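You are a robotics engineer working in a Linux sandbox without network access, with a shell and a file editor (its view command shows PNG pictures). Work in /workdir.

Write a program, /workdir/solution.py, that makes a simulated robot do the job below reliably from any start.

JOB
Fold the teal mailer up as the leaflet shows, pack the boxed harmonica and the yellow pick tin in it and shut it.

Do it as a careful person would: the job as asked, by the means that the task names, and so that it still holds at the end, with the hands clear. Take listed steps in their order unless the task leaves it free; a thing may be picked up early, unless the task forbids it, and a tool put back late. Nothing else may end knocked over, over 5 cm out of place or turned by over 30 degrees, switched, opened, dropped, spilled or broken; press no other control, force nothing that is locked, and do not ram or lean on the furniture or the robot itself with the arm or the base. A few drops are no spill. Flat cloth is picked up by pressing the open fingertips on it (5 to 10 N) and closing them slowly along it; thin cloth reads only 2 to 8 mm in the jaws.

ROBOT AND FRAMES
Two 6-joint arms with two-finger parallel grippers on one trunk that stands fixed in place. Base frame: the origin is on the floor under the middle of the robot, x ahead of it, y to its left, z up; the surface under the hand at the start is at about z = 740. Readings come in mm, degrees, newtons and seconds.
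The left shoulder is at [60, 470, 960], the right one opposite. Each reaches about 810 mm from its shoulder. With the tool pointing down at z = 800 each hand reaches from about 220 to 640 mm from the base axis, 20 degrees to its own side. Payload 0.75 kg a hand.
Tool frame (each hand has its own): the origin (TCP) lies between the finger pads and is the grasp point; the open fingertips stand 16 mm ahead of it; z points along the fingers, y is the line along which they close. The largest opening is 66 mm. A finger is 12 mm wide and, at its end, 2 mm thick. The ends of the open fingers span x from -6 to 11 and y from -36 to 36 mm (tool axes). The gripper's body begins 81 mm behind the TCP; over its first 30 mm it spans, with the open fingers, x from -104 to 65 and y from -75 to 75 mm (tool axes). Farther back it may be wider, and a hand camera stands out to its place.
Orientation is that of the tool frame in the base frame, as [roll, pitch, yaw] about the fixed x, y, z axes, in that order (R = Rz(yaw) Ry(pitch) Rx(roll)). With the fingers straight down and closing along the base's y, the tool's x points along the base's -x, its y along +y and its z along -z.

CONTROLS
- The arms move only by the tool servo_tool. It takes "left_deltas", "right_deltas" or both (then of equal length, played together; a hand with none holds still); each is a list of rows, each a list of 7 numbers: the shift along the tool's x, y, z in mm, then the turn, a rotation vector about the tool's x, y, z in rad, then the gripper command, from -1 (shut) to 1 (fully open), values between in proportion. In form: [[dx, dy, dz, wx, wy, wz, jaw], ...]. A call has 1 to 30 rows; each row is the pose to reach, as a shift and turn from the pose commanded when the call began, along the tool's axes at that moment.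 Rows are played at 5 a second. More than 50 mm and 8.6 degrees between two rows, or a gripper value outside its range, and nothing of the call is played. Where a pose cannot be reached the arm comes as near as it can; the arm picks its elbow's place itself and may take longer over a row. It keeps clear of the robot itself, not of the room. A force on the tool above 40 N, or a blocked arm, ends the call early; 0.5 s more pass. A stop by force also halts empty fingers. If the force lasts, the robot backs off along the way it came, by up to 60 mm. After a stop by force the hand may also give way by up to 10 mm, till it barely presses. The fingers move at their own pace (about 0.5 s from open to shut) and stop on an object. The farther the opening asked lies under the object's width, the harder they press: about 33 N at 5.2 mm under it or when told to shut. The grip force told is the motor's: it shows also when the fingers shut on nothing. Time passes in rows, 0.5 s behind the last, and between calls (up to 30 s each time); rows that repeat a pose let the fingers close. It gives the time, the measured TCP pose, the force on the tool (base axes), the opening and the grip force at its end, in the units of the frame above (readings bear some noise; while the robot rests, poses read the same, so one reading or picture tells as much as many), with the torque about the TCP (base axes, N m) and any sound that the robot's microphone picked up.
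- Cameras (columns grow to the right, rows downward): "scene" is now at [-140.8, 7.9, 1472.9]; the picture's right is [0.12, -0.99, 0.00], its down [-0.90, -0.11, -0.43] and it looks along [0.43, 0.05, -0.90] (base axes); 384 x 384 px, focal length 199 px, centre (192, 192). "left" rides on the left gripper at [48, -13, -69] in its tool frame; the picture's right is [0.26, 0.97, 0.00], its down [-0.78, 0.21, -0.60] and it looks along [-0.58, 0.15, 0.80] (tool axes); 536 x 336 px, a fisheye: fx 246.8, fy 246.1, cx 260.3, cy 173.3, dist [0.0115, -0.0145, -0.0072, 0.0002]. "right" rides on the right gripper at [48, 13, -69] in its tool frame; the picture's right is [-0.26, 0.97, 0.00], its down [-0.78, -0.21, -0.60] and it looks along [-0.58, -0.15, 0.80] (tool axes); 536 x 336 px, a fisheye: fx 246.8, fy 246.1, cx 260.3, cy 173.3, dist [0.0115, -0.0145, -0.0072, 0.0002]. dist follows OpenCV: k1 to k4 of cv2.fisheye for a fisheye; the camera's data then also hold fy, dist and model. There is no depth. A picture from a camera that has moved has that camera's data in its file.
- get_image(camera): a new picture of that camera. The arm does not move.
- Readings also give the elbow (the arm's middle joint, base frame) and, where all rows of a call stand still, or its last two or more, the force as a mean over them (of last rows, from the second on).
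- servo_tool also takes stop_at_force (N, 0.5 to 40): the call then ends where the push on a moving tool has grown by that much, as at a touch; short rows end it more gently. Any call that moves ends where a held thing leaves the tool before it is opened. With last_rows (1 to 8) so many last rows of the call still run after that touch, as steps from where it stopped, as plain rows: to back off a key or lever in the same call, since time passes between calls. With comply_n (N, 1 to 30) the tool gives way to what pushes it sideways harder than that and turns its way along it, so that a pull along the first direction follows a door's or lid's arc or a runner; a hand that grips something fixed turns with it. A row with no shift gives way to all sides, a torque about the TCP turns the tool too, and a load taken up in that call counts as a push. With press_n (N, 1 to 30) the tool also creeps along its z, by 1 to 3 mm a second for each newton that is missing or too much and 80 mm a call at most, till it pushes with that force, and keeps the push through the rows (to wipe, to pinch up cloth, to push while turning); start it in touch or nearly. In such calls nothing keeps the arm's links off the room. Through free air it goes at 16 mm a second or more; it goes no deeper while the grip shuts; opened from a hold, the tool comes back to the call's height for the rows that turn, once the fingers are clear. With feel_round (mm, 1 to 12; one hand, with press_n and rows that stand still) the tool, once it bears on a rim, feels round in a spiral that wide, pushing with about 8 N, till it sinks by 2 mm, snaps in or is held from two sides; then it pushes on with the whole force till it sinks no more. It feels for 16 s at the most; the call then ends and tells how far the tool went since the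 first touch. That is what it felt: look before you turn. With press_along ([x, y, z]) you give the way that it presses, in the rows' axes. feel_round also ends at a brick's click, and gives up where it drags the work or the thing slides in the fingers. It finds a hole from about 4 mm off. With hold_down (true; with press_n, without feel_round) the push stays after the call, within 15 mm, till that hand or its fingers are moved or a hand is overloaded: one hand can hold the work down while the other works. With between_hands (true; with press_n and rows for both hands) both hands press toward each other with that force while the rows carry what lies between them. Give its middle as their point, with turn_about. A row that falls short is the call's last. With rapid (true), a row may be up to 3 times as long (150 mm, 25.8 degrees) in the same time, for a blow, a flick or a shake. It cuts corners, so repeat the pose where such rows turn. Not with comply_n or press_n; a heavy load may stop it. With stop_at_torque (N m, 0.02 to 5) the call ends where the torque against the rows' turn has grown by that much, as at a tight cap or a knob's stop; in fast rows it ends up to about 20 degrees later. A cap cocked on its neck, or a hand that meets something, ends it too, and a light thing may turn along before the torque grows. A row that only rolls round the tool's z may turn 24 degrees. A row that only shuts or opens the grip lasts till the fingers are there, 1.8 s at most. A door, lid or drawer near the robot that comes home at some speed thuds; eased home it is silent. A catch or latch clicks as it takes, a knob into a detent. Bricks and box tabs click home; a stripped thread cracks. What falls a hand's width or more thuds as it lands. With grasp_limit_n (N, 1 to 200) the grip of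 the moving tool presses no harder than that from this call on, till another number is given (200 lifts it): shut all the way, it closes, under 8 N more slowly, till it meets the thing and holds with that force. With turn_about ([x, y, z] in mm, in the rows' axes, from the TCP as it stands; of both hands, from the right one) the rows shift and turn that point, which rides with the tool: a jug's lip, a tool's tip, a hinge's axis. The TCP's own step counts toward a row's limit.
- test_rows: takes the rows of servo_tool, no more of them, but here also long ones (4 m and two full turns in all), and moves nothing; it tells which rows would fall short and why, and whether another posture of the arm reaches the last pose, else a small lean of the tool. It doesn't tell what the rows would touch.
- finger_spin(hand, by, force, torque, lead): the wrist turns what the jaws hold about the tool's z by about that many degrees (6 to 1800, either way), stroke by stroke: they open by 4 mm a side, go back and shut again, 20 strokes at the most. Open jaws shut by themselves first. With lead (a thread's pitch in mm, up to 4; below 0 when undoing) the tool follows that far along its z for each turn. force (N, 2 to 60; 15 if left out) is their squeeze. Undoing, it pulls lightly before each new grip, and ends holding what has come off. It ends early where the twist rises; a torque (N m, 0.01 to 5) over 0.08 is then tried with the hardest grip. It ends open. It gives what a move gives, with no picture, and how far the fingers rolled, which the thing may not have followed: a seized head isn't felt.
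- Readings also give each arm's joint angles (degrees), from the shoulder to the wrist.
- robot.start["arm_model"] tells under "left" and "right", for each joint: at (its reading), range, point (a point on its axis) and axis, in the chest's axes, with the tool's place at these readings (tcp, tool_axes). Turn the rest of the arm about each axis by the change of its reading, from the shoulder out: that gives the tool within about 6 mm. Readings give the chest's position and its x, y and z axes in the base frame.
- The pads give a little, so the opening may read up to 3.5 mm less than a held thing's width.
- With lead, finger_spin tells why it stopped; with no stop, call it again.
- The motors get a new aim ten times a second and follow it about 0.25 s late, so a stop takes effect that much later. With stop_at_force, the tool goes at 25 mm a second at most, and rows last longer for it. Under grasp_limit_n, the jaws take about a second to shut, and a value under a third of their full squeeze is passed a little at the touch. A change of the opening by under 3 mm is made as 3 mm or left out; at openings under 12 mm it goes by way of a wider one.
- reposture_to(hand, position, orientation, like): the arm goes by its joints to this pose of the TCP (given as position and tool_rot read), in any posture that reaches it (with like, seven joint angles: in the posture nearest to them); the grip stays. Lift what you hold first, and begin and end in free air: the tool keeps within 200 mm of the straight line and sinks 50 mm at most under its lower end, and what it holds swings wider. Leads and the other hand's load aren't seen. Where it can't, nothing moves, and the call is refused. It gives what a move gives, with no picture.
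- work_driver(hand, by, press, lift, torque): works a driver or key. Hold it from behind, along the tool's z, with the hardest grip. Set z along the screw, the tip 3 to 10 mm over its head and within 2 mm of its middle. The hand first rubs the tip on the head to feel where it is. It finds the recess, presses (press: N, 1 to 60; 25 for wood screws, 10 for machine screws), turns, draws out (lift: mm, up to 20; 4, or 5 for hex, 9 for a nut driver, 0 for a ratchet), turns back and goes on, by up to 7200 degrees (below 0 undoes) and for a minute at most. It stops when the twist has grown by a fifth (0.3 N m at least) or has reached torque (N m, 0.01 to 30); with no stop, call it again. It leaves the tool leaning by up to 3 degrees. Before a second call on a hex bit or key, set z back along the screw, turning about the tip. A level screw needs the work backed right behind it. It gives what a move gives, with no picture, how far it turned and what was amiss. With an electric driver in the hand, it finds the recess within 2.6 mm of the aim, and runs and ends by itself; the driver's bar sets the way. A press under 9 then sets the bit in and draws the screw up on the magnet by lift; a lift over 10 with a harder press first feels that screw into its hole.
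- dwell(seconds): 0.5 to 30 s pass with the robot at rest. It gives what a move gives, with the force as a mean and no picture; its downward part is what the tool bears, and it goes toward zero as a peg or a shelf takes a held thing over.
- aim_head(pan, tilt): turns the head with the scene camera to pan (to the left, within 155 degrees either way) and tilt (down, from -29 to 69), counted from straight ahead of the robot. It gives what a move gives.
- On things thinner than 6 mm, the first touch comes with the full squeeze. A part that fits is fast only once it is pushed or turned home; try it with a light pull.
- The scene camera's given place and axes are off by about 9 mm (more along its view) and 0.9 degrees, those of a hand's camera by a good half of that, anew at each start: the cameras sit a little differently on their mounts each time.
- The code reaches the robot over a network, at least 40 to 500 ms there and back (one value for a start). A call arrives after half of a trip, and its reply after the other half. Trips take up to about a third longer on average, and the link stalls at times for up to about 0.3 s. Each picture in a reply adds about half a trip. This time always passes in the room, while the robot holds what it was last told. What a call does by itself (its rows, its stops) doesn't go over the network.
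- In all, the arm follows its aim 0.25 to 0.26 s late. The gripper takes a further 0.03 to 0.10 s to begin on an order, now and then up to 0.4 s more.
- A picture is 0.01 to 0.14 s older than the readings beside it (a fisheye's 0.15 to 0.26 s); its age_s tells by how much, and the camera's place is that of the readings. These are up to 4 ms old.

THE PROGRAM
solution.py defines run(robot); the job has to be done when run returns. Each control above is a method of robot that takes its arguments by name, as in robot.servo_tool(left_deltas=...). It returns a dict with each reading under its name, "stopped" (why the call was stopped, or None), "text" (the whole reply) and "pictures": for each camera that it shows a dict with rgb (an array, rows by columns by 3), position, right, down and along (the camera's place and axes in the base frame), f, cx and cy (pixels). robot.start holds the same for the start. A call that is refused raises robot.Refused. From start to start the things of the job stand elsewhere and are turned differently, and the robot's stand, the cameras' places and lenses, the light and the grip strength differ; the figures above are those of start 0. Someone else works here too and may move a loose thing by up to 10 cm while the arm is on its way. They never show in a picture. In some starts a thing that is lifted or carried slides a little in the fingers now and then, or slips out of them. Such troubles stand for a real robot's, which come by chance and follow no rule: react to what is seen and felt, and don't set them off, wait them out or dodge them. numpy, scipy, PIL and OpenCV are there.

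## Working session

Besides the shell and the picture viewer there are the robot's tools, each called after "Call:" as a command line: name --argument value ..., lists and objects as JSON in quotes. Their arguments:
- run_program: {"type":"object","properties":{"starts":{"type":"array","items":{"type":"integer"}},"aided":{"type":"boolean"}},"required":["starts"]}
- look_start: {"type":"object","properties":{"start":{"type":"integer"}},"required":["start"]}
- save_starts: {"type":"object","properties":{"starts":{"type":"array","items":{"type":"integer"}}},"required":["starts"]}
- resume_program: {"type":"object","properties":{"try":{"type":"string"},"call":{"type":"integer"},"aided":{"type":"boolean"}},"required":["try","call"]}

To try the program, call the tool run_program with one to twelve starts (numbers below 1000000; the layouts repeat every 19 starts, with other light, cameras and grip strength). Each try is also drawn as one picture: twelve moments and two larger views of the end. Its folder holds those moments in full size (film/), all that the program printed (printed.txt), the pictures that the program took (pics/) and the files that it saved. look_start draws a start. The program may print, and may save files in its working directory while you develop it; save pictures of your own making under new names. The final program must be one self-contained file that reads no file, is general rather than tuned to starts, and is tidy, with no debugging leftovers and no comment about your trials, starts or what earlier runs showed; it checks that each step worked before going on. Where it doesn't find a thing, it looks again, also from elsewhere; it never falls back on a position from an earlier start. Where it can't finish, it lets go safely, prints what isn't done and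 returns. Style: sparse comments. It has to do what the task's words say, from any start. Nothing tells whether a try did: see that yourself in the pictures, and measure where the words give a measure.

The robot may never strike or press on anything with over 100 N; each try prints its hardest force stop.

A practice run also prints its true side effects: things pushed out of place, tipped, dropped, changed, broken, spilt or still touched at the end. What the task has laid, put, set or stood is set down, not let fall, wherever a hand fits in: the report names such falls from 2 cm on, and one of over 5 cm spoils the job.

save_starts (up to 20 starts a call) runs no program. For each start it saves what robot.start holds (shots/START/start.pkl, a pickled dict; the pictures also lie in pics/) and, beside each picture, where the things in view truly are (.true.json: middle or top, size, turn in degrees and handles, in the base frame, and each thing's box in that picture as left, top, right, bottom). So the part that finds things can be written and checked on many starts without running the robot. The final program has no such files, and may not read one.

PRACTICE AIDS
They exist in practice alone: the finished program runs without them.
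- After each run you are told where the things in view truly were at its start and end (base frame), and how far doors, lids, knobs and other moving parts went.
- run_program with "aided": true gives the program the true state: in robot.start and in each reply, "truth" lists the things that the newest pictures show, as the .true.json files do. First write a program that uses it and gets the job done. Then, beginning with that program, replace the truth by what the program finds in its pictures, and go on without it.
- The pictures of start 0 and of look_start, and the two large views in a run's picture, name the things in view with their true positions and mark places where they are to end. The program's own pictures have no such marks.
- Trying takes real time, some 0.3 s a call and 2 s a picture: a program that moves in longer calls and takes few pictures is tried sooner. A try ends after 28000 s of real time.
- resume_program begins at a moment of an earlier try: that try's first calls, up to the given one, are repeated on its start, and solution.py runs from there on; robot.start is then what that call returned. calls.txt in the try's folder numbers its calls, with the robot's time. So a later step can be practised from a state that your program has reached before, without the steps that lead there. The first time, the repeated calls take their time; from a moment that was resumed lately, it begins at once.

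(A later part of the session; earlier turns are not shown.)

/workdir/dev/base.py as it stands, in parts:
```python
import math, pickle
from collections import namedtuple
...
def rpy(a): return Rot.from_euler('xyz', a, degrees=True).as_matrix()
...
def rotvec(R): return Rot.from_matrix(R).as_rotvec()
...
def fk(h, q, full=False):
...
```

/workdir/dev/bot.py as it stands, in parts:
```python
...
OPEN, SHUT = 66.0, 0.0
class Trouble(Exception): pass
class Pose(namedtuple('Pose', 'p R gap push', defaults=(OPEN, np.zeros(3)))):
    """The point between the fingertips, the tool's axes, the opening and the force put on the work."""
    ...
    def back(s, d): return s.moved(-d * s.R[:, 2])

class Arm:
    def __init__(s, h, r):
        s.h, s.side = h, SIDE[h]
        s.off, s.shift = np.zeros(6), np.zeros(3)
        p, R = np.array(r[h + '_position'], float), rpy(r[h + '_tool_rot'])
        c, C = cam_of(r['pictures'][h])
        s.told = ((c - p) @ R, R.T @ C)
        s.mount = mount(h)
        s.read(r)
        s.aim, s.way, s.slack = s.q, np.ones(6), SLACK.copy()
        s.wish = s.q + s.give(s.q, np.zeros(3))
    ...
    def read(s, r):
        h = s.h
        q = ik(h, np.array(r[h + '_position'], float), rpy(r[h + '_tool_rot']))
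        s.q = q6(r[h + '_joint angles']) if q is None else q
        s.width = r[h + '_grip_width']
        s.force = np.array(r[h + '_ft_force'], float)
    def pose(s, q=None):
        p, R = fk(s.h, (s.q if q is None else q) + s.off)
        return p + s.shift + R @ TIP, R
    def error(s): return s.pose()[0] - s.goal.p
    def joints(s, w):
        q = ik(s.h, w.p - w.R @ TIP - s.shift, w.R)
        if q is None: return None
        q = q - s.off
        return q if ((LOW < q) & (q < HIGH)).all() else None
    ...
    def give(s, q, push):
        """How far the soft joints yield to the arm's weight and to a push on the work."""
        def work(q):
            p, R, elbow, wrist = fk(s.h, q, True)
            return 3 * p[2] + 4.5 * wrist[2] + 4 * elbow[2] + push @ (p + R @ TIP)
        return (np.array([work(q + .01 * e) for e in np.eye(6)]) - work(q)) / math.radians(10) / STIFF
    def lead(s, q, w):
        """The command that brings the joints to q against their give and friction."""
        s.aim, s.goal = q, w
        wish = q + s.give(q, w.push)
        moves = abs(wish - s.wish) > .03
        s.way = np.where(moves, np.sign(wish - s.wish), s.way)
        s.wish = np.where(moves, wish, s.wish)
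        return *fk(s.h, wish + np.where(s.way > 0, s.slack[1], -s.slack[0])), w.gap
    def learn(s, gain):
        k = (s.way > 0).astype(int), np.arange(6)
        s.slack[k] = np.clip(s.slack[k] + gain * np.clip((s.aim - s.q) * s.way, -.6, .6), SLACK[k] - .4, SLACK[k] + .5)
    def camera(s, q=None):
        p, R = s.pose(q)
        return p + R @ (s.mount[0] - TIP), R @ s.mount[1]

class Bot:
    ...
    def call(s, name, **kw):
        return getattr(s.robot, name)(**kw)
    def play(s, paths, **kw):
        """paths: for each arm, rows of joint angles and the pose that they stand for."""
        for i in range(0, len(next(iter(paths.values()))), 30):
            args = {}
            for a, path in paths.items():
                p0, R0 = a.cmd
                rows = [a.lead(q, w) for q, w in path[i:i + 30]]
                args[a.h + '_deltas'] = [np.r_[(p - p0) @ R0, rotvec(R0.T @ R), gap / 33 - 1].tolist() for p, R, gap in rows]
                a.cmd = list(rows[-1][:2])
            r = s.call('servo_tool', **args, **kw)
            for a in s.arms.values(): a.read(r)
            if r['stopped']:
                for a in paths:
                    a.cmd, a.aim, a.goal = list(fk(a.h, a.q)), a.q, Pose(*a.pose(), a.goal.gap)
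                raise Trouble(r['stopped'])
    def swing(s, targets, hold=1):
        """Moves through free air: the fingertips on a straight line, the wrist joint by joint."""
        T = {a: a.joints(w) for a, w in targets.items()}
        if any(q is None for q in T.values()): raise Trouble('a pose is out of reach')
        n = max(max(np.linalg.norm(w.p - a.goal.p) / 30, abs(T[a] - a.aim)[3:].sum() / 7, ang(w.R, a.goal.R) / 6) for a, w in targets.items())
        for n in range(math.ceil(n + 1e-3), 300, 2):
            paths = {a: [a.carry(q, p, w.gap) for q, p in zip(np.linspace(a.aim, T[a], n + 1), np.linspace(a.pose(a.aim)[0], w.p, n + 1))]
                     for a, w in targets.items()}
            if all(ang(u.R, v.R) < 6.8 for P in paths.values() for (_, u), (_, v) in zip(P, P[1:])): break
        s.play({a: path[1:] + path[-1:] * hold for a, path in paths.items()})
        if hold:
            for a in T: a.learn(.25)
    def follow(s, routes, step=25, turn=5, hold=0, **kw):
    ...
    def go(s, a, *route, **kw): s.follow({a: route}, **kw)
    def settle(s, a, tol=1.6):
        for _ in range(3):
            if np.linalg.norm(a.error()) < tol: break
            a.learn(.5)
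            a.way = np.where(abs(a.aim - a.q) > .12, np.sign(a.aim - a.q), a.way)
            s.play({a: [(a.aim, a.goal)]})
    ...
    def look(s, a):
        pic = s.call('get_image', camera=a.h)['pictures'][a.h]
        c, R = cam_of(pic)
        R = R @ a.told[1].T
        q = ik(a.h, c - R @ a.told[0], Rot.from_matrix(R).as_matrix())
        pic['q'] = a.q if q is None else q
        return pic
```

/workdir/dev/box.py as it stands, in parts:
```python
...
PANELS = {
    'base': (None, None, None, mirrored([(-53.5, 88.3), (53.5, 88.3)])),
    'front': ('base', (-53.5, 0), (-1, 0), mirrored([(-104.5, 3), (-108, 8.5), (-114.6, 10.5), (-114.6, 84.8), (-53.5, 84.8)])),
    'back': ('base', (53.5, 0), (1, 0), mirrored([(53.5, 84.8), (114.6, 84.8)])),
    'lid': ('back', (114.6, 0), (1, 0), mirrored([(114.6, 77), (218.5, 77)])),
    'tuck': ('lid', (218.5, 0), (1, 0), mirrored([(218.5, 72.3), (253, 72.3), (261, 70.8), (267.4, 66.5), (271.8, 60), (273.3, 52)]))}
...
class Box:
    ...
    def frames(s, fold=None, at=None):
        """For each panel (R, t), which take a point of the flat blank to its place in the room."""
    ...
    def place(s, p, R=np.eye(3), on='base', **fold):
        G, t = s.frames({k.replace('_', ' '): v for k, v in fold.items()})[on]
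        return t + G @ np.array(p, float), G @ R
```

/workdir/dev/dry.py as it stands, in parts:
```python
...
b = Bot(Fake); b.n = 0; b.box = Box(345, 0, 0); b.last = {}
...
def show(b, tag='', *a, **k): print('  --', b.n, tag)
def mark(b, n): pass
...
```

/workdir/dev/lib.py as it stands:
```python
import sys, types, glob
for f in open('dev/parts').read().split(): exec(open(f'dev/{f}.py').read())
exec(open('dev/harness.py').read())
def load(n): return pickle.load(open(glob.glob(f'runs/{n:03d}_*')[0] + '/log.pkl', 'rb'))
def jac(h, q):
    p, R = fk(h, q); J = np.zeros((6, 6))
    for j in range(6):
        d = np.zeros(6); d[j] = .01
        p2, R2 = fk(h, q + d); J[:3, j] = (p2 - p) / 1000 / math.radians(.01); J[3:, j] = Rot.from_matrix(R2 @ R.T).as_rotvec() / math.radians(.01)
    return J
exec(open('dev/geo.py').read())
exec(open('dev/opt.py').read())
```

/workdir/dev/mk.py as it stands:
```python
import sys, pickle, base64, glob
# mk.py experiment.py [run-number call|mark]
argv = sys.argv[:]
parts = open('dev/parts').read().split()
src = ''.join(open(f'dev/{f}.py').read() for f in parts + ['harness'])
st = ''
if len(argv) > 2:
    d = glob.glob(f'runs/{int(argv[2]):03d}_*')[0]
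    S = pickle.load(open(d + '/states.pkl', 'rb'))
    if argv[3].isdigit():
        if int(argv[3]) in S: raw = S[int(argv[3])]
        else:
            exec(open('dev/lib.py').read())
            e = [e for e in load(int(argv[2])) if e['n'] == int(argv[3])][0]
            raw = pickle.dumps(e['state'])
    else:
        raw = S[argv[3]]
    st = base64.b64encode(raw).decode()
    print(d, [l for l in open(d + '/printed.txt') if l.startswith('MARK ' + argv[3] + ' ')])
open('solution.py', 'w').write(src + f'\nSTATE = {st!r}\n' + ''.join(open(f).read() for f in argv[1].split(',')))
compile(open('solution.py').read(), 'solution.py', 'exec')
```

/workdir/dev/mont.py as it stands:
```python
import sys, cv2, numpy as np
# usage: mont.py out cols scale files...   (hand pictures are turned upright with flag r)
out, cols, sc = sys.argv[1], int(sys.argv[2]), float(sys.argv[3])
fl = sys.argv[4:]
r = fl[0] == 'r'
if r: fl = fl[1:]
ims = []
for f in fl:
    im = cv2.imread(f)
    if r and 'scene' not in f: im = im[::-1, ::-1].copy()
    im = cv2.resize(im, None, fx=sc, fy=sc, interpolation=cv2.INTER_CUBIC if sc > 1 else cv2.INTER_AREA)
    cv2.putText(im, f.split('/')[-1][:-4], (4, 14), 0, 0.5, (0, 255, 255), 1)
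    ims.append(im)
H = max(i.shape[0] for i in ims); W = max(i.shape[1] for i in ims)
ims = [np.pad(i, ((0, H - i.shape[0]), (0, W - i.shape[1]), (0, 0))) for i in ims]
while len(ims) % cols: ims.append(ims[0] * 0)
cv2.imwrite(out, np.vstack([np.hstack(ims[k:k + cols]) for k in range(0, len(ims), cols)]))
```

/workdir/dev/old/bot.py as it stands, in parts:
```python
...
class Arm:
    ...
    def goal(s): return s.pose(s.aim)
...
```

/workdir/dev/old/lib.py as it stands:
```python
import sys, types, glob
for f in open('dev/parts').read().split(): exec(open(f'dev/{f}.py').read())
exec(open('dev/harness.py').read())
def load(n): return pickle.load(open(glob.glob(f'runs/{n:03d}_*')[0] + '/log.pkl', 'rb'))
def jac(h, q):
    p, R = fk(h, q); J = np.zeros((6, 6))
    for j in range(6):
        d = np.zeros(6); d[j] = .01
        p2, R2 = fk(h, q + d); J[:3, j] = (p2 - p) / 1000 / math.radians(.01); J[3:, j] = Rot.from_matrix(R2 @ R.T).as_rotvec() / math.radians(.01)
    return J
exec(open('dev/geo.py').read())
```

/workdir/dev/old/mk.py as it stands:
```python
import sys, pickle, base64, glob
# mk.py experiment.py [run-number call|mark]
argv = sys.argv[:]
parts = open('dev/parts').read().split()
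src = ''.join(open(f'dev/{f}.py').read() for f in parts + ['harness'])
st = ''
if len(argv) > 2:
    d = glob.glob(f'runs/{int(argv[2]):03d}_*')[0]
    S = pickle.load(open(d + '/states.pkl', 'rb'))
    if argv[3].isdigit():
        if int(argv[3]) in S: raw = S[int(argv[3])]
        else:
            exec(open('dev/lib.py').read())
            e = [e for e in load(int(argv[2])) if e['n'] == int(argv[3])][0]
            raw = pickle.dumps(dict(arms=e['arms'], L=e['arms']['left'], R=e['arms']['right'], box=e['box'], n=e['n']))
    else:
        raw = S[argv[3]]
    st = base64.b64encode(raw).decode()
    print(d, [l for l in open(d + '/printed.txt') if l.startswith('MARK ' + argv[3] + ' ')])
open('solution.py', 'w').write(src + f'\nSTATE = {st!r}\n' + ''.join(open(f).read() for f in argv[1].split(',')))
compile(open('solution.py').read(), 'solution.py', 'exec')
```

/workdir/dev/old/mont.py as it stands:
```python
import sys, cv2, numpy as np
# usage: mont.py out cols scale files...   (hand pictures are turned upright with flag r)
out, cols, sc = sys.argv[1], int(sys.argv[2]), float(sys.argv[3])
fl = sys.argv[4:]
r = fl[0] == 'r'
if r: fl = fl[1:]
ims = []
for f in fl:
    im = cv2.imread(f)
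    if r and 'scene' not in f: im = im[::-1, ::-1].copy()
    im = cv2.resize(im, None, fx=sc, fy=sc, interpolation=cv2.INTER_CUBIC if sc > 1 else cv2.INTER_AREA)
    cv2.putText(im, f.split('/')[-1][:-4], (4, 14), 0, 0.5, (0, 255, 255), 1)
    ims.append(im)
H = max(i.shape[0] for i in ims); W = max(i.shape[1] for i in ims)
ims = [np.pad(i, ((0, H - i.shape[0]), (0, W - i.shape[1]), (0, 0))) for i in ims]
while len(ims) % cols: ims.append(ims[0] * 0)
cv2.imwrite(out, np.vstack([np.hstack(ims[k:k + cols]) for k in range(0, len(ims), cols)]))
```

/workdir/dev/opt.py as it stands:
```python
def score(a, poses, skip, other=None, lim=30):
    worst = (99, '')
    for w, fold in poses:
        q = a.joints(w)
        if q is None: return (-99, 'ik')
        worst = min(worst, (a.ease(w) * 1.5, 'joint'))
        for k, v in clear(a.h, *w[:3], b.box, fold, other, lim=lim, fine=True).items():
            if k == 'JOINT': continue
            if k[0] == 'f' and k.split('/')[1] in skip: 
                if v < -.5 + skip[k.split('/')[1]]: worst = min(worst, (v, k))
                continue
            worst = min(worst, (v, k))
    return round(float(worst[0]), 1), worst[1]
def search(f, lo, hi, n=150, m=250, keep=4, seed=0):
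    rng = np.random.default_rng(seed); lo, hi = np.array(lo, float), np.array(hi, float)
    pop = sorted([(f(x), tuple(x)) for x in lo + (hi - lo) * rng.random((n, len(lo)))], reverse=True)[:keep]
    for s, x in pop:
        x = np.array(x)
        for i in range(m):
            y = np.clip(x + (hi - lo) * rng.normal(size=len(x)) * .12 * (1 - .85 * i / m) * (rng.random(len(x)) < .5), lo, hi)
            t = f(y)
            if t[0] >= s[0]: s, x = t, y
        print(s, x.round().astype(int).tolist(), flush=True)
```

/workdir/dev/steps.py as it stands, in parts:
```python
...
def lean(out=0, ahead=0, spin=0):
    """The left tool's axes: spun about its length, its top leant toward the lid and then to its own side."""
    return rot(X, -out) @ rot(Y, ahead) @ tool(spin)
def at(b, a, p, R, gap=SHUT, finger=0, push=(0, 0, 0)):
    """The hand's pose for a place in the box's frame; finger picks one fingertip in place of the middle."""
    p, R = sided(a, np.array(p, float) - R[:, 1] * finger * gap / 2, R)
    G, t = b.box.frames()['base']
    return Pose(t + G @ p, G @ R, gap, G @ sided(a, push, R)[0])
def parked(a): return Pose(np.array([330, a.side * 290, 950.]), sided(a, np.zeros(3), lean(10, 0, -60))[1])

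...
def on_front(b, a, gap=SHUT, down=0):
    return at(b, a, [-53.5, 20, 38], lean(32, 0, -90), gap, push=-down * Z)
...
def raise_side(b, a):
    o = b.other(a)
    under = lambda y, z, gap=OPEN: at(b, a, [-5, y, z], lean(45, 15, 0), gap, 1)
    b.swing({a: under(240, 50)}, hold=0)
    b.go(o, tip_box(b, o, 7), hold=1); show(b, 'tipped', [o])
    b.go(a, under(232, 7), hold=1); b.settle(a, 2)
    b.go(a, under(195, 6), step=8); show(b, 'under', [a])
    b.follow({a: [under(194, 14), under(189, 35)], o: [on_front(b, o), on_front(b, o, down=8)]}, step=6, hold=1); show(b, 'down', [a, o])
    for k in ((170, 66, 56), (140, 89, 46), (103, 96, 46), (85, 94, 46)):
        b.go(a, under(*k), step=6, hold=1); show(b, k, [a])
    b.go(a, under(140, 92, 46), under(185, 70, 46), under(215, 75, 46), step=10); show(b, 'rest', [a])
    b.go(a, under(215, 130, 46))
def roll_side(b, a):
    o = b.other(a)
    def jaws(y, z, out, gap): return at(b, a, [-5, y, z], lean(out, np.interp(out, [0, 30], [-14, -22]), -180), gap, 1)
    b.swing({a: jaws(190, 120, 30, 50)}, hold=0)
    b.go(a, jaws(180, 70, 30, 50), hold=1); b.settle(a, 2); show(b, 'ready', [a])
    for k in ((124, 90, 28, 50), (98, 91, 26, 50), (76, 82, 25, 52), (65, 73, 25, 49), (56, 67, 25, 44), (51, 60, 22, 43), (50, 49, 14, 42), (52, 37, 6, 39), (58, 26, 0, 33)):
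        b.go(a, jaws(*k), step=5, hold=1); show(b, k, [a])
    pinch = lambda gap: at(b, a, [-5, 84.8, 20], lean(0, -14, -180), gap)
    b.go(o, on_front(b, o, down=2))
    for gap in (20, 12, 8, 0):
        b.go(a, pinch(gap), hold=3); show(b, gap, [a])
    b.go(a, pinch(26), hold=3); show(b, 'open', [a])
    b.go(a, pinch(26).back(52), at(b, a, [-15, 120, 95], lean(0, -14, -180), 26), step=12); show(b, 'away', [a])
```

View /workdir/v/m.png

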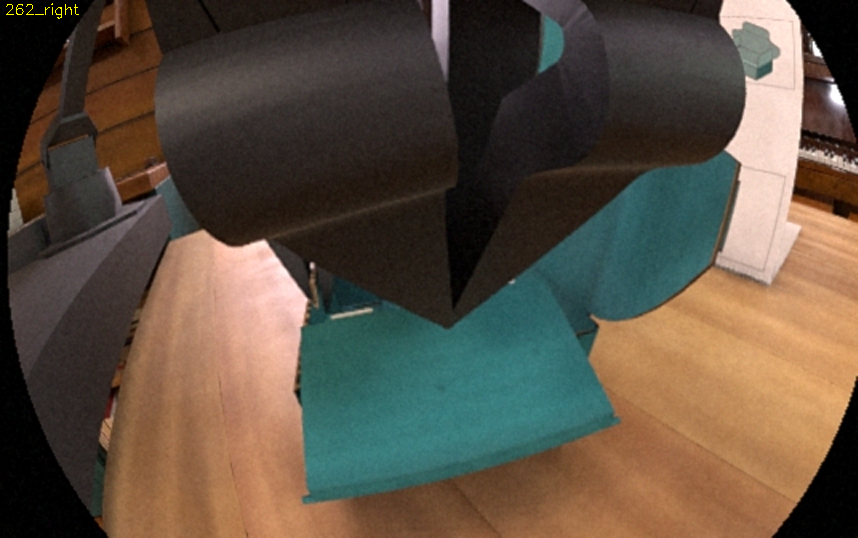

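```bash
cd /workdir; cat >> dev/steps.py <<'E'
def right_back(b, a, to):
    """Pushes the back wall upright by the lid's wing."""
    def tip(wall, off=0):
        p, _ = b.box.place([172, 105, -6 - off], on='left wing', back=wall)
        G, t = b.box.frames()['base']
        return at(b, a, (p - t) @ G, lean(45, 22, 0))
    now = b.box.fold['back']
    b.swing({a: tip(now, 14).back(70)}, hold=0)
    b.go(a, tip(now, 14), hold=1); b.settle(a, 2)
    b.go(a, tip(to), step=5, hold=2); show(b, 'upright', [a])
    b.go(a, tip(now, 10), tip(now, 10).back(60)); show(b, 'off', [a])
E
python3 - <<'E'
s=open('/workdir/dev/steps.py').read()
s=s.replace("for k in ((170, 66, 56), (140, 89, 46), (103, 96, 46), (85, 94, 46)):","for k in ((170, 66, 56), (140, 89, 46), (103, 98, 46), (80, 98, 46), (60, 90, 46)):")
s=s.replace("b.go(a, under(140, 92, 46), under(185, 70, 46), under(215, 75, 46), step=10); show(b, 'rest', [a])\n    b.go(a, under(215, 130, 46))","b.go(a, under(90, 100, 46), under(140, 92, 46), under(185, 75, 46), step=10); show(b, 'rest', [a])\n    b.go(a, under(200, 130, 46))")
s=s.replace("jaws(190, 120, 30, 50)","jaws(195, 110, 30, 50)")
open('/workdir/dev/steps.py','w').write(s)
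E
cat > dev/e2.py <<'E'
def park(b): b.swing({a: parked(a) for a in b.arms.values()})
def views(b, a):
    for p, R in (((0, 125, 110), lean(30, 0, -90)),):
        b.swing({a: at(b, a, p, R)}, hold=2); b.look(a)
def main(b):
    a, o = b.R, b.L
    b.box.fold['back'] = 74
    right_back(b, a, 92); mark(b, 'upright')
    raise_side(b, a); mark(b, 'raised')
    roll_side(b, a); mark(b, 'rolled')
    views(b, a)
E
cat > /tmp/pre.py <<'E'
b.box=Box(392,38,-18); b.box.fold.update(front=90,back=75); LIM=10
for n in PANELS:
    if 'ear' in n: b.box.fold[n]=88
b.L.goal=on_front(b,b.L); b.L.aim=b.L.joints(b.L.goal)
exec(open('dev/e2.py').read()); main(b)
E
python3 dev/dry.py "$(cat /tmp/pre.py)" | grep -v '^  --'; python3 dev/mk.py dev/e2.py 40 180
```

```text
14 raise_side r 5 {'r:mount/right wing': 10}
18 roll_side r 3 {'r:mount/plate': 8}
19 roll_side r 13 {'r:mount/plate': 10}
34 roll_side r 9 {'r:rail/omount': 6}
runs/040_start4 []
```

Call:
resume_program --try "040_start4" --call 180 --aided true

```text
start 4: the program ran to its end; ended at 558 s after 31 calls; force stops 0; side effects: fan box front is still touched; fan box right side is still touched; fan box right inner is still touched; picture: runs/041_start4/film.png
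truly, at the start (base frame, mm): teal mailer middle [334.0, 8.0, 741.0], turned -81.0 degrees; boxed harmonica middle [427.0, 414.0, 750.0], turned -150.0 degrees; teal mailer inside top [338.0, 9.0, 743.0], turned -81.0 degrees; yellow pick tin middle [335.0, -280.0, 748.0], turned -90.0 degrees; teal mailer right front ear middle [269.0, -111.0, 741.0], turned to -0.0 degrees (shut 90.0, open 0.0); teal mailer left inner wall middle [306.0, 192.0, 741.0], turned to 0.0 degrees (shut 90.0, open 0.0); teal mailer left wall top middle [311.0, 160.0, 741.0], turned to 0.0 degrees (shut 90.0, open 0.0); teal mailer front wall middle [252.0, -4.0, 741.0], turned to 0.0 degrees (shut 90.0, open 0.0); teal mailer right outer wall middle [352.0, -109.0, 741.0], turned to -0.0 degrees (shut 90.0, open 0.0); teal mailer left back ear middle [399.0, 128.0, 741.0], turned to 0.0 degrees (shut 90.0, open 0.0); teal mailer left outer wall middle [316.0, 126.0, 741.0], turned to -0.0 degrees (shut 90.0, open 0.0); teal mailer right wall top middle [358.0, -143.0, 741.0], turned to 0.0 degrees (shut 90.0, open 0.0); teal mailer right inner wall middle [363.0, -176.0, 741.0], turned to 0.0 degrees (shut 90.0, open 0.0); teal mailer left lid wing middle [484.0, 132.0, 741.0], turned to 0.0 degrees (shut 90.0, open 0.0); teal mailer right back ear middle [432.0, -86.0, 741.0], turned to 0.0 degrees (shut 90.0, open 0.0); teal mailer left front ear middle [236.0, 103.0, 741.0], turned to -0.0 degrees (shut 90.0, open 0.0)
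truly, at the end (base frame, mm): teal mailer middle [393.0, 35.0, 742.0], turned -107.0 degrees; boxed harmonica middle [427.0, 414.0, 750.0], turned -150.0 degrees; teal mailer inside top [397.0, 34.0, 743.0], turned -107.0 degrees; yellow pick tin middle [335.0, -280.0, 748.0], turned -90.0 degrees; teal mailer right inner wall middle [371.0, -35.0, 774.0], turned to 74.1 degrees (shut 90.0, open 0.0); teal mailer right outer wall middle [367.0, -50.0, 772.0], turned to 89.0 degrees (shut 90.0, open 0.0); teal mailer right front ear middle [339.0, -37.0, 771.0], turned to 89.4 degrees (shut 90.0, open 0.0); teal mailer right wall top middle [368.0, -47.0, 803.0], turned to 89.8 degrees (shut 90.0, open 0.0); teal mailer front wall middle [342.0, 51.0, 772.0], turned to 89.8 degrees (shut 90.0, open 0.0); teal mailer right back ear middle [399.0, -56.0, 773.0], turned to 89.3 degrees (shut 90.0, open 0.0); teal mailer left front ear middle [389.0, 123.0, 771.0], turned to 94.6 degrees (shut 90.0, open 0.0); teal mailer right lid wing middle [425.0, -79.0, 854.0], turned to 0.4 degrees (shut 90.0, open 0.0); teal mailer back wall middle [447.0, 18.0, 772.0], turned to 84.5 degrees (shut 90.0, open 0.0); teal mailer left back ear middle [451.0, 110.0, 773.0], turned to 81.5 degrees (shut 90.0, open 0.0); teal mailer left outer wall middle [429.0, 149.0, 742.0], turned to 0.7 degrees (shut 90.0, open 0.0); teal mailer lid middle [455.0, 16.0, 854.0], turned to 0.0 degrees (shut 90.0, open 0.0)
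truly, parts that move: teal mailer right front ear turns from 90 (shut) to 0 (open) degrees: -0 at the start, -0 to 94.5 on the way, 89.4 at the end; teal mailer left inner wall turns from 90 (shut) to 0 (open) degrees: 0 at the start, 0 to 0.1 on the way, 0.1 at the end; teal mailer left wall top turns from 90 (shut) to 0 (open) degrees: 0 at the start, 0 to 0 on the way, 0 at the end; teal mailer front wall turns from 90 (shut) to 0 (open) degrees: 0 at the start, 0 to 90.1 on the way, 89.8 at the end; teal mailer right outer wall turns from 90 (shut) to 0 (open) degrees: -0 at the start, -0 to 90.6 on the way, 89 at the end; teal mailer left back ear turns from 90 (shut) to 0 (open) degrees: 0 at the start, 0 to 81.6 on the way, 81.5 at the end; teal mailer left outer wall turns from 90 (shut) to 0 (open) degrees: -0 at the start, -0 to 6.1 on the way, 0.7 at the end; teal mailer right wall top turns from 90 (shut) to 0 (open) degrees: 0 at the start, 0 to 92.1 on the way, 89.8 at the end
 Lo=0.8 Ri=6.2 Ro=13.6 Rt=7.1 box=(392.8, 40.7, 1.0, -18.0, 0.0)
192 (170, 66, 56) r:[  -4 -152   84] e[ 1.1 -1.8 -1.4] w56.6 Ri=7.7 Ro=29.3 Rt=8.8
193 (140, 89, 46) r:[  -4 -125  105] e[ 1.4 -1.3 -0.4] w45.1 Ri=6.2 Ro=52.9 Rt=7.2
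194 (103, 98, 46) r:[ -4 -88 114] e[ 1.5 -0.9 -0.5] w45.1 B=83.0 Rbe=86.8 Ri=5.4 Ro=76.4 Rt=6.4
195 (80, 98, 46) r:[ -3 -65 114] e[ 1.6 -1.1  0.2] w45.1 Rbe=90.1 Ro=90.4
196 (60, 90, 46) r:[ -2 -46 106] e[ 3.2 -2.2 -0.5] w45.1 Rbe=91.5 Ri=12.2 Rt=35.4 box=(392.8, 40.7, 0.0, -18.0, 0.0)
197 rest r:[  -6 -169   91] e[-0.8 -0.4 -0.2] w45.1 Rbe=82.6 Ri=1.4 Ro=47.1 Rt=14.9 box=(392.8, 40.7, 1.0, -18.0, 0.0)
MARK raised 198
200 ready r:[  -4 -203   58] e[ 1.3 -1.3  0.5] w50.1 
201 (124, 90, 28, 50) r:[  -4 -147   78] e[ 1.  -1.2 -0.7] w49.8 Rbe=84.0 Ro=64.7 Rt=15.9
202 (98, 91, 26, 50) r:[  -4 -121   80] e[ 0.8 -0.5  0.2] w49.8 B=81.9 Rbe=87.1 Ri=2.3 Ro=78.9 Rt=17.3
203 (76, 82, 25, 52) r:[  -4 -101   72] e[ 1.2 -1.8  0.9] w52.6 Rbe=91.0 Ri=6.2 Ro=90.5 Rt=28.8 box=(392.8, 40.7, 0.0, -18.0, 0.0)
204 (65, 73, 25, 49) r:[ -3 -89  65] e[ 2.1 -1.5  2. ] w49.3 Ri=9.8 Rt=57.8
205 (56, 67, 25, 44) r:[ -2 -76  61] e[ 2.6 -0.4  3.3] w43.1 Ri=10.7 Rt=72.4
206 (51, 60, 22, 43) r:[ -2 -70  57] e[2.8 1.2 4.6] w43.4 Ri=13.5 Rt=79.1
207 (50, 49, 14, 42) r:[ -3 -68  50] e[2.1 2.7 6.5] w43.4 B=83.0 Rbe=90.1 Ri=19.9 Rt=86.1
208 (52, 37, 6, 39) r:[ -3 -69  41] e[2.1 2.  6.4] w38.1 B=83.7 Ri=36.2 Rt=89.9
209 (58, 26, 0, 33) r:[ -3 -72  33] e[2.  2.1 6.5] w31.6 Ri=53.4 Rt=91.5
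TEXT 211 ['stopped in row 4 (right hand): the held thing left the tool; the commanded pose is now the measured one']
Traceback (most recent call last):
  File "solution.py", line 663, in run
    try: main(b)
         ~~~~^^^
  File "solution.py", line 679, in main
    roll_side(b, a); mark(b, 'rolled')
    ~~~~~~~~~^^^^^^
  File "solution.py", line 585, in roll_side
    b.go(a, pinch(gap), hold=3); show(b, gap, [a])
    ~~~~^^^^^^^^^^^^^^^^^^^^^^^
  File "solution.py", line 284, in go
    def go(s, a, *route, **kw): s.follow({a: route}, **kw)
                                ~~~~~~~~^^^^^^^^^^^^^^^^^^
  File "solution.py", line 283, in follow
    s.play({a: path + path[-1:] * hold for a, path in paths.items()}, **kw)
    ~~~~~~^^^^^^^^^^^^^^^^^^^^^^^^^^^^^^^^^^^^^^^^^^^^^^^^^^^^^^^^^^^^^^^^^
  File "solution.py", line 257, in play
    raise Trouble(r['stopped'])
<run_path>.Trouble: stopped in row 4 (right hand): the held thing left the tool; the commanded pose is now the measured one
```

```bash
cd /workdir; python3 - <<'E'
s=open('/workdir/dev/bot.py').read()
old=s[s.index("    def play(s, paths"):s.index("    def swing(s")]
new='''    def play(s, paths, **kw):
        """paths: for each arm, rows of joint angles and the pose that they stand for."""
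        i = 0
        while i < len(next(iter(paths.values()))):
            args = {}
            for a, path in paths.items():
                p0, R0 = a.cmd
                rows = [a.lead(q, w) for q, w in path[i:i + 30]]
                args[a.h + '_deltas'] = [np.r_[(p - p0) @ R0, rotvec(R0.T @ R), gap / 33 - 1].tolist() for p, R, gap in rows]
                a.cmd = list(rows[-1][:2])
            r = s.call('servo_tool', **args, **kw)
            for a in s.arms.values(): a.read(r)
            stop = r['stopped']
            if not stop:
                i += 30
                continue
            for a in paths: a.cmd = list(fk(a.h, a.q))
            row = re.search(r'row (\\d+)', stop)
            # Card that slides off a finger counts as a lost grip; the readings of the jaws tell a real one.
            if row and 'left the tool' in stop:
                i += max(1, int(row[1]) - 1)
                continue
            for a in paths: a.aim, a.goal = a.q, Pose(*a.pose(), a.goal.gap)
            raise Trouble(stop)
'''
s=s.replace(old,new)
open('/workdir/dev/bot.py','w').write(s)
s=open('/workdir/dev/base.py').read()
s=s.replace("import math, pickle","import math, pickle, re")
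open('/workdir/dev/base.py','w').write(s)
E
sed -n 1,8p runs/041_start4/printed.txt | cut -c1-200
cat > dev/e2.py <<'E'
def park(b): b.swing({a: parked(a) for a in b.arms.values()})
def views(b, a):
    for p, R in (((0, 125, 110), lean(30, 0, -90)),):
        b.swing({a: at(b, a, p, R)}, hold=2); b.look(a)
def main(b):
    a, o = b.R, b.L
    pinch = lambda gap: at(b, a, [-5, 84.8, 20], lean(0, -14, -180), gap)
    b.go(o, on_front(b, o, down=2))
    for gap in (20, 12, 8, 0):
        b.go(a, pinch(gap), hold=3); show(b, gap, [a])
    b.go(a, pinch(26), hold=3); show(b, 'open', [a])
    b.go(a, pinch(26).back(52), at(b, a, [-15, 120, 95], lean(0, -14, -180), 26), step=12); show(b, 'away', [a])
    views(b, a); mark(b, 'right')
E
python3 dev/mk.py dev/e2.py 41 209
```

```text
184 upright r:[  57 -105  120] e[ 0.5 -0.  -0.6] w0.0 B=92.6 F=90.0 Lbe=81.5 Lfe=94.6 Rbe=82.6 Rfe=94.5 box=(392.8, 38.7, 1.0, -18.0, 0.0) boxed =(427.0, 414.0, 750.0, -150.0) yellow=(335.0, -280.0, 7
185 off r:[ 125 -143  150] e[-0.6  1.4 -0. ] w0.0 B=85.3
MARK upright 185
187 tipped l:[-54  25  47] e[-0.3 -0.2 -0.7] w1.7 Lo=6.1 box=(391.8, 39.7, 12.0, -18.0, 7.0)
190 under r:[  -4 -173   29] e[ 0.6 -1.2  0.1] w66.1 
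191 down r:[  -4 -167   57] e[ 1.3 -1.7 -1.7] w66.1 l:[-54  22  37] e[-0.5  2.2 -0.7] w1.7 B=84.4 Lo=0.8 Ri=6.2 Ro=13.6 Rt=7.1 box=(392.8, 40.7, 1.0, -18.0, 0.0)
192 (170, 66, 56) r:[  -4 -152   84] e[ 1.1 -1.8 -1.4] w56.6 Ri=7.7 Ro=29.3 Rt=8.8
193 (140, 89, 46) r:[  -4 -125  105] e[ 1.4 -1.3 -0.4] w45.1 Ri=6.2 Ro=52.9 Rt=7.2
runs/041_start4 []
```

Call:
resume_program --try "041_start4" --call 209 --aided true

```text
start 4: the program ran to its end; ended at 574 s after 10 calls; force stops 0; side effects: fan box front is still touched; picture: runs/042_start4/film.png
truly, at the start (base frame, mm): teal mailer middle [334.0, 8.0, 741.0], turned -81.0 degrees; boxed harmonica middle [427.0, 414.0, 750.0], turned -150.0 degrees; teal mailer inside top [338.0, 9.0, 743.0], turned -81.0 degrees; yellow pick tin middle [335.0, -280.0, 748.0], turned -90.0 degrees; teal mailer right front ear middle [269.0, -111.0, 741.0], turned to -0.0 degrees (shut 90.0, open 0.0); teal mailer left inner wall middle [306.0, 192.0, 741.0], turned to 0.0 degrees (shut 90.0, open 0.0); teal mailer left wall top middle [311.0, 160.0, 741.0], turned to 0.0 degrees (shut 90.0, open 0.0); teal mailer front wall middle [252.0, -4.0, 741.0], turned to 0.0 degrees (shut 90.0, open 0.0); teal mailer right outer wall middle [352.0, -109.0, 741.0], turned to -0.0 degrees (shut 90.0, open 0.0); teal mailer left back ear middle [399.0, 128.0, 741.0], turned to 0.0 degrees (shut 90.0, open 0.0); teal mailer left outer wall middle [316.0, 126.0, 741.0], turned to -0.0 degrees (shut 90.0, open 0.0); teal mailer right wall top middle [358.0, -143.0, 741.0], turned to 0.0 degrees (shut 90.0, open 0.0); teal mailer right inner wall middle [363.0, -176.0, 741.0], turned to 0.0 degrees (shut 90.0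, open 0.0); teal mailer left lid wing middle [484.0, 132.0, 741.0], turned to 0.0 degrees (shut 90.0, open 0.0); teal mailer right back ear middle [432.0, -86.0, 741.0], turned to 0.0 degrees (shut 90.0, open 0.0); teal mailer left front ear middle [236.0, 103.0, 741.0], turned to -0.0 degrees (shut 90.0, open 0.0)
truly, at the end (base frame, mm): teal mailer middle [395.0, 36.0, 742.0], turned -108.0 degrees; boxed harmonica middle [427.0, 414.0, 750.0], turned -150.0 degrees; teal mailer inside top [399.0, 35.0, 743.0], turned -108.0 degrees; yellow pick tin middle [335.0, -280.0, 748.0], turned -90.0 degrees; teal mailer front wall middle [344.0, 53.0, 772.0], turned to 89.3 degrees (shut 90.0, open 0.0); teal mailer left front ear middle [391.0, 125.0, 771.0], turned to 94.5 degrees (shut 90.0, open 0.0); teal mailer right lid wing middle [427.0, -78.0, 854.0], turned to 0.4 degrees (shut 90.0, open 0.0); teal mailer right wall top middle [369.0, -45.0, 804.0], turned to 76.6 degrees (shut 90.0, open 0.0); teal mailer left back ear middle [454.0, 110.0, 773.0], turned to 81.5 degrees (shut 90.0, open 0.0); teal mailer right outer wall middle [368.0, -48.0, 773.0], turned to 89.7 degrees (shut 90.0, open 0.0); teal mailer right front ear middle [340.0, -36.0, 772.0], turned to 89.5 degrees (shut 90.0, open 0.0); teal mailer back wall middle [449.0, 19.0, 772.0], turned to 84.2 degrees (shut 90.0, open 0.0); teal mailer left outer wall middle [431.0, 150.0, 742.0], turned to 0.7 degrees (shut 90.0, open 0.0); teal mailer lid middle [457.0, 16.0, 854.0], turned to 0.0 degrees (shut 90.0, open 0.0); teal mailer left lid wing middle [488.0, 111.0, 854.0], turned to 0.1 degrees (shut 90.0, open 0.0); teal mailer tuck flap middle [465.0, 14.0, 932.0], turned to 0.0 degrees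 (shut 90.0, open 0.0)
truly, parts that move: teal mailer right front ear turns from 90 (shut) to 0 (open) degrees: -0 at the start, -0 to 94.5 on the way, 89.5 at the end; teal mailer left inner wall turns from 90 (shut) to 0 (open) degrees: 0 at the start, 0 to 0.1 on the way, 0.1 at the end; teal mailer left wall top turns from 90 (shut) to 0 (open) degrees: 0 at the start, 0 to 0 on the way, 0 at the end; teal mailer front wall turns from 90 (shut) to 0 (open) degrees: 0 at the start, 0 to 90.2 on the way, 89.3 at the end; teal mailer right outer wall turns from 90 (shut) to 0 (open) degrees: -0 at the start, -0 to 90.6 on the way, 89.7 at the end; teal mailer left back ear turns from 90 (shut) to 0 (open) degrees: 0 at the start, 0 to 81.6 on the way, 81.5 at the end; teal mailer left outer wall turns from 90 (shut) to 0 (open) degrees: -0 at the start, -0 to 6.1 on the way, 0.7 at the end; teal mailer right wall top turns from 90 (shut) to 0 (open) degrees: 0 at the start, 0 to 92.1 on the way, 76.6 at the end
TEXT 211 ['stopped in row 4 (right hand): the held thing left the tool; the commanded pose is now the measured one']
212 20 r:[ -1 -79  31] e[ 4.3  5.4 11.3] w16.8 B=84.4 F=90.0 Lbe=81.5 Lfe=94.6 Lo=0.8 Rbe=89.3 Rfe=89.4 Ri=81.6 Ro=88.9 Rt=84.6 box=(394.8, 40.7, 1.0, -17.0, 0.0) boxed =(427.0, 414.0, 750.0, -150.0) yellow=(335.0, -280.0, 748.0, -90.0)
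213 12 r:[ -1 -81  32] e[ 4.   3.9 11.6] w15.4 Ri=88.6 Rt=79.8 box=(393.8, 39.7, 1.0, -18.0, 0.0)
214 8 r:[  1 -82  32] e[ 5.6  2.8 11.8] w8.7 F=88.9 Ri=105.3 Ro=89.8 Rt=74.9 box=(395.8, 41.7, 1.0, -18.0, 0.0)
215 0 r:[  0 -82  32] e[ 5.5  2.7 11.9] w8.7 
216 open r:[  0 -82  32] e[ 4.9  3.1 11.8] w25.5 Ri=103.5 Rt=75.6
217 away r:[ -14 -116  106] e[ 0.9  4.1 10.8] w25.5 box=(395.8, 40.7, 1.0, -18.0, 0.0)
MARK right 219
```

```bash
cd /workdir; cat > /tmp/a.py <<'E'
exec(open('dev/lib.py').read())
L=load(42)
for e in L:
    a=e['state']['R']; r=e['r']
    if e['name']!='servo_tool': continue
    p=np.array(r['right_position']); R=rpy(r['right_tool_rot'])
    print(e['n'], len(e['kw'].get('right_deltas',[])), 'cmd-meas',(a.cmd[0]-p).round(1), np.degrees(rotvec(a.cmd[1]@R.T)).round(1), r['right_ft_force'], r['right_grip_width'], r['right_grip_force'], r['time_s'], {k:v for k,v in r.items() if 'sound' in k})
print(L[1]['r']['text'][:600]); print(L[1]['r'].keys())
print(np.array(L[1]['kw']['right_deltas']).round(2))
E
python3 /tmp/a.py; grep -i -h -c "click\|sound" runs/04[0-2]*/calls.txt; tail -8 runs/042_start4/calls.txt | cut -c1-200
```

```text
210 0 cmd-meas [2.2 4.4 6.5] [ 0.8 -0.5 -0.2] [-6.5, -10.3, 4.9] 31.6 1.0 556.3 {}
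211 4 cmd-meas [-0.9  0.2  8.7] [ 0.6 -0.4 -0.4] [-0.4, -2.2, -0.4] 18.2 26.1 558.0 {}
212 1 cmd-meas [-0.5  0.9  7.9] [ 0.5 -0.3 -0.3] [7.8, 11.8, -4.9] 16.8 20.4 559.2 {}
213 4 cmd-meas [0.2 2.2 7.5] [ 0.6 -0.4 -0.1] [5.9, 8.8, -0.6] 15.4 21.1 560.8 {}
214 4 cmd-meas [-0.9  3.7  7.3] [ 0.7 -0.3  0.1] [4.2, 5.6, -0.3] 8.7 22.2 562.9 {}
215 4 cmd-meas [-0.8  3.7  7.2] [ 0.7 -0.3  0.1] [3.9, 4.8, 0.5] 8.7 21.8 564.6 {}
216 4 cmd-meas [-0.4  3.2  7.3] [ 0.5 -0.5  0.2] [3.5, 5.7, -4.1] 25.5 0.1 566.4 {}
217 9 cmd-meas [ 1.8 -1.3  5.9] [ 0.2 -0.4  0.1] [4.9, 12.4, -2.0] 25.5 0.1 569.0 {}
218 20 cmd-meas [ 1.9 -2.3  3.4] [ 0.1 -0.1 -1. ] [6.5, 7.8, -3.6] 0.0 25.9 573.8 {}
time_s: 558.0
left_position: [360.6, 77.5, 799.0]
left_tool_rot: [-180.0, 34.6, 76.5]
left_ft_force: [0.6, 0.8, -0.9]
left_mean force: [-0.06, 2.69, -4.46]
left_torque: [-0.29, 0.16, 0.0]
left_grip_width: 1.7
left_grip_force: 33.0
left_joint angles: [40.8, 34.4, 0.0, 100.2, 51.2, 40.3, -101.5]
left_elbow: [225.2, 326.9, 1173.9]
right_position: [358.9, -35.5, 786.3]
right_tool_rot: [-177.1, -16.0, -22.3]
right_ft_force: [-0.4, -2.2, -0.4]
right_mean force: [6.01, 9.71, 2.55]
right_torque: [0.46, -0.05, 0.17]
right_grip_width: 18.2
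right_grip_force: 26.1
right_joint angles: [61.3, 44.2, 0.0, 77.
dict_keys(['stopped', 'text', 'time_s', 'left_position', 'left_tool_rot', 'left_ft_force', 'left_mean force', 'left_torque', 'left_grip_width', 'left_grip_force', 'left_joint angles', 'left_elbow', 'right_position', 'right_tool_rot', 'right_ft_force', 'right_mean force', 'right_torque', 'right_grip_width', 'right_grip_force', 'right_joint angles', 'right_elbow', "right joints allow a turn about the tool's z of", 'chest position', 'chest axes', 'head pan, tilt', 'stopped in row 4 (right hand)', 'truth', 'pictures'])
[[ 1.73 11.1  -1.08  0.01  0.01  0.01 -0.39]
 [ 1.73 11.1  -1.08  0.01  0.01  0.01 -0.39]
 [ 1.73 11.1  -1.08  0.01  0.01  0.01 -0.39]
 [ 1.73 11.1  -1.08  0.01  0.01  0.01 -0.39]]
0
0
0
212 559.2 s servo_tool
213 560.8 s servo_tool
214 562.9 s servo_tool
215 564.6 s servo_tool
216 566.4 s servo_tool
217 569.0 s servo_tool
218 573.8 s servo_tool
219 574.1 s get_image
```

```bash
cd /workdir; cat > /tmp/a.py <<'E'
exec(open('dev/lib.py').read())
L=load(42)
for e in L[1:2]+L[7:9]:
    a=e['state']['R']; r=e['r']; a.read(r)
    g=a.give(a.q,np.zeros(3))
    print(e['n'],'sag',(fk('right',a.q+g)[0]-fk('right',a.q)[0]).round(1), 'err', a.error().round(1), np.degrees(rotvec(a.pose()[1]@a.goal.R.T)).round(1), (a.q-a.aim).round(2), a.way)
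import re
for n in range(2,43):
    try: L=load(n)
    except Exception as x: continue
    for i,e in enumerate(L):
        if isinstance(e,dict) and e['r'].get('stopped'): print(n,e['n'],len(L)-i,e['r']['stopped'][:260])
E
python3 /tmp/a.py 2>&1 | tail -22
```

```text
211 sag [ 3.7  5.8 15.2] err [ 6.2  4.5 10.4] [ 1.3 -1.1  0.1] [-0.24 -0.92 -0.35 -0.42 -0.44  0.03] [-1. -1.  1. -1. -1.  1.]
217 sag [ 2.7  3.9 13.1] err [ 2.1  3.6 10.8] [ 1.5 -1.   0.1] [ 0.07 -1.3   0.11 -0.33 -0.54  0.26] [-1. -1.  1. -1. -1. -1.]
218 sag [ 3.1  3.5 12. ] err [ 1.   4.1 11.9] [ 1.6 -0.9  0.1] [ 0.06 -1.28  0.05  1.3  -0.37 -1.13] [-1. -1.  1.  1. -1.  1.]
13 59 6 stopped in row 2 (left hand): the force on the tool passed its limit at 40 N (the readings are from after the stop) (hand on the other arm); the commanded pose is now the measured one
22 148 1 stopped in row 3 (left hand): the force on the tool passed its limit at 50 N (the readings are from after the stop); the commanded pose is now the measured one
24 117 1 stopped in row 3 (right hand): the force on the tool passed its limit at 40 N (the readings are from after the stop); the commanded pose is now the measured one
27 99 1 stopped in row 6 (left hand): the force on the tool passed its limit at 40 N (the readings are from after the stop); the commanded pose is now the measured one
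41 211 1 stopped in row 4 (right hand): the held thing left the tool; the commanded pose is now the measured one
42 211 9 stopped in row 4 (right hand): the held thing left the tool; the commanded pose is now the measured one
```

```bash
cd /workdir; python3 - <<'E'
s=open('/workdir/dev/bot.py').read()
s=s.replace("for a in paths: a.cmd = list(fk(a.h, a.q))\n","for a in paths: a.cmd, a.lost = list(fk(a.h, a.q + .75 * a.give(a.q, 0 * Z))), True\n")
s=s.replace("""        if hold:
            for a in T: a.learn(.25)""","""        if hold:
            for a in T: a.learn(.25)""")
s=s.replace("""    def learn(s, gain):
""","""    def learn(s, gain):
        \"\"\"Adapts the friction, or after a stop the command itself, to where the arm came to rest in free air.\"\"\"
        if s.lost:
            s.cmd, s.lost = list(fk(s.h, s.wish + np.where(s.way > 0, s.slack[1], -s.slack[0]) + s.q - s.aim)), False
            return
""")
s=s.replace("class Arm:\n","class Arm:\n    lost = False\n")
open('/workdir/dev/bot.py','w').write(s)
E
cat > dev/e2.py <<'E'
def main(b):
    a, o = b.R, b.L
    a.lost = True; a.learn(0)
    top = lambda z, f=0: at(b, a, [-5, 84.5, z], lean(10, -14, -180), SHUT, push=-f * Z)
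    b.swing({a: top(100)}); show(b, 'over', [a])
    b.go(a, top(72), hold=1); b.settle(a); show(b, 'near', [a])
    for f in (0, 4, 8, 14, 20, 26):
        b.go(a, top(65, f), step=3, hold=3); show(b, f, [a])
    b.go(a, top(65), top(100)); show(b, 'off', [a])
    b.swing({a: at(b, a, [0, 115, 110], lean(30, 0, -90))}); b.look(a); b.look(o); mark(b, 'pressed')
E
python3 dev/mk.py dev/e2.py 42 right;  python3 dev/mont.py v/m.png 1 1.4 r $(ls runs/042_start4/pics/*.png | tail -1)
```

```text
runs/042_start4 ['MARK right 219\n']
```

Call:
resume_program --try "042_start4" --call 219 --aided true

```text
start 4: the program ran to its end; ended at 600 s after 13 calls; force stops 0; side effects: fan box front is still touched; picture: runs/043_start4/film.png
truly, at the start (base frame, mm): teal mailer middle [334.0, 8.0, 741.0], turned -81.0 degrees; boxed harmonica middle [427.0, 414.0, 750.0], turned -150.0 degrees; teal mailer inside top [338.0, 9.0, 743.0], turned -81.0 degrees; yellow pick tin middle [335.0, -280.0, 748.0], turned -90.0 degrees; teal mailer right front ear middle [269.0, -111.0, 741.0], turned to -0.0 degrees (shut 90.0, open 0.0); teal mailer left inner wall middle [306.0, 192.0, 741.0], turned to 0.0 degrees (shut 90.0, open 0.0); teal mailer left wall top middle [311.0, 160.0, 741.0], turned to 0.0 degrees (shut 90.0, open 0.0); teal mailer front wall middle [252.0, -4.0, 741.0], turned to 0.0 degrees (shut 90.0, open 0.0); teal mailer right outer wall middle [352.0, -109.0, 741.0], turned to -0.0 degrees (shut 90.0, open 0.0); teal mailer left back ear middle [399.0, 128.0, 741.0], turned to 0.0 degrees (shut 90.0, open 0.0); teal mailer left outer wall middle [316.0, 126.0, 741.0], turned to -0.0 degrees (shut 90.0, open 0.0); teal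 mailer right wall top middle [358.0, -143.0, 741.0], turned to 0.0 degrees (shut 90.0, open 0.0); teal mailer right inner wall middle [363.0, -176.0, 741.0], turned to 0.0 degrees (shut 90.0, open 0.0); teal mailer left lid wing middle [484.0, 132.0, 741.0], turned to 0.0 degrees (shut 90.0, open 0.0); teal mailer right back ear middle [432.0, -86.0, 741.0], turned to 0.0 degrees (shut 90.0, open 0.0); teal mailer left front ear middle [236.0, 103.0, 741.0], turned to -0.0 degrees (shut 90.0, open 0.0)
truly, at the end (base frame, mm): teal mailer middle [394.0, 36.0, 742.0], turned -108.0 degrees; boxed harmonica middle [427.0, 414.0, 750.0], turned -150.0 degrees; teal mailer inside top [398.0, 35.0, 743.0], turned -108.0 degrees; yellow pick tin middle [335.0, -280.0, 748.0], turned -90.0 degrees; teal mailer front wall middle [343.0, 53.0, 772.0], turned to 89.5 degrees (shut 90.0, open 0.0); teal mailer left front ear middle [391.0, 125.0, 771.0], turned to 94.5 degrees (shut 90.0, open 0.0); teal mailer right lid wing middle [419.0, -76.0, 855.0], turned to 0.4 degrees (shut 90.0, open 0.0); teal mailer right wall top middle [369.0, -45.0, 803.0], turned to 80.7 degrees (shut 90.0, open 0.0); teal mailer right outer wall middle [367.0, -48.0, 772.0], turned to 89.6 degrees (shut 90.0, open 0.0); teal mailer right inner wall middle [370.0, -41.0, 774.0], turned to 98.6 degrees (shut 90.0, open 0.0); teal mailer left back ear middle [451.0, 111.0, 772.0], turned to 81.5 degrees (shut 90.0, open 0.0); teal mailer back wall middle [446.0, 20.0, 772.0], turned to 88.0 degrees (shut 90.0, open 0.0); teal mailer left outer wall middle [431.0, 150.0, 742.0], turned to 0.7 degrees (shut 90.0, open 0.0); teal mailer lid middle [449.0, 19.0, 854.0], turned to 0.0 degrees (shut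 90.0, open 0.0); teal mailer left lid wing middle [480.0, 113.0, 855.0], turned to 0.1 degrees (shut 90.0, open 0.0); teal mailer tuck flap middle [452.0, 18.0, 933.0], turned to 0.0 degrees (shut 90.0, open 0.0)
truly, parts that move: teal mailer right front ear turns from 90 (shut) to 0 (open) degrees: -0 at the start, -0 to -0 on the way, -0 at the end; teal mailer left inner wall turns from 90 (shut) to 0 (open) degrees: 0 at the start, 0 to 0 on the way, 0 at the end; teal mailer left wall top turns from 90 (shut) to 0 (open) degrees: 0 at the start, 0 to 0.5 on the way, 0.5 at the end; teal mailer front wall turns from 90 (shut) to 0 (open) degrees: 0 at the start, 0 to 90.2 on the way, 89.5 at the end; teal mailer right outer wall turns from 90 (shut) to 0 (open) degrees: -0 at the start, -0 to 90.3 on the way, 89.6 at the end; teal mailer left back ear turns from 90 (shut) to 0 (open) degrees: 0 at the start, 0 to 81.5 on the way, 81.5 at the end; teal mailer left outer wall turns from 90 (shut) to 0 (open) degrees: -0 at the start, -0 to 0.8 on the way, 0.7 at the end; teal mailer right wall top turns from 90 (shut) to 0 (open) degrees: 0 at the start, 0 to 92.1 on the way, 80.7 at the end
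220 over r:[ -3 -84 103] e[2.4 0.8 2.9] w0.0 B=84.2 F=89.3 Lbe=81.5 Lfe=94.5 Lo=0.7 Ri=102.4 Ro=89.7 Rt=76.7 box=(395.8, 40.7, 1.0, -18.0, 0.0) boxed =(427.0, 414.0, 750.0, -150.0) yellow=(335.0, -280.0, 748.0, -90.0)
222 near r:[ -4 -84  72] e[ 1.   0.5 -0.1] w0.0 
223 0 r:[ -4 -84  66] e[1.1 0.6 1.1] w0.0 Ri=99.4 Rt=79.8
TEXT 224 ['heard: click, click']
224 4 r:[ -4 -84  66] e[0.8 0.6 0.7] w0.0 B=87.2 Ri=98.7 Rt=80.5 box=(395.8, 41.7, 1.0, -18.0, 0.0)
225 8 r:[ -4 -84  66] e[0.8 0.5 0.6] w0.0 
226 14 r:[ -4 -84  65] e[0.5 0.2 0.3] w0.0 B=87.9
227 20 r:[ -5 -84  65] e[0.4 0.5 0.3] w0.0 
228 26 r:[ -4 -84  65] e[0.5 0.3 0.2] w0.0 
229 off r:[ -5 -86  98] e[-0.1 -1.8 -1.6] w0.0 box=(395.8, 40.7, 1.0, -18.0, 0.0)
MARK pressed 232
```

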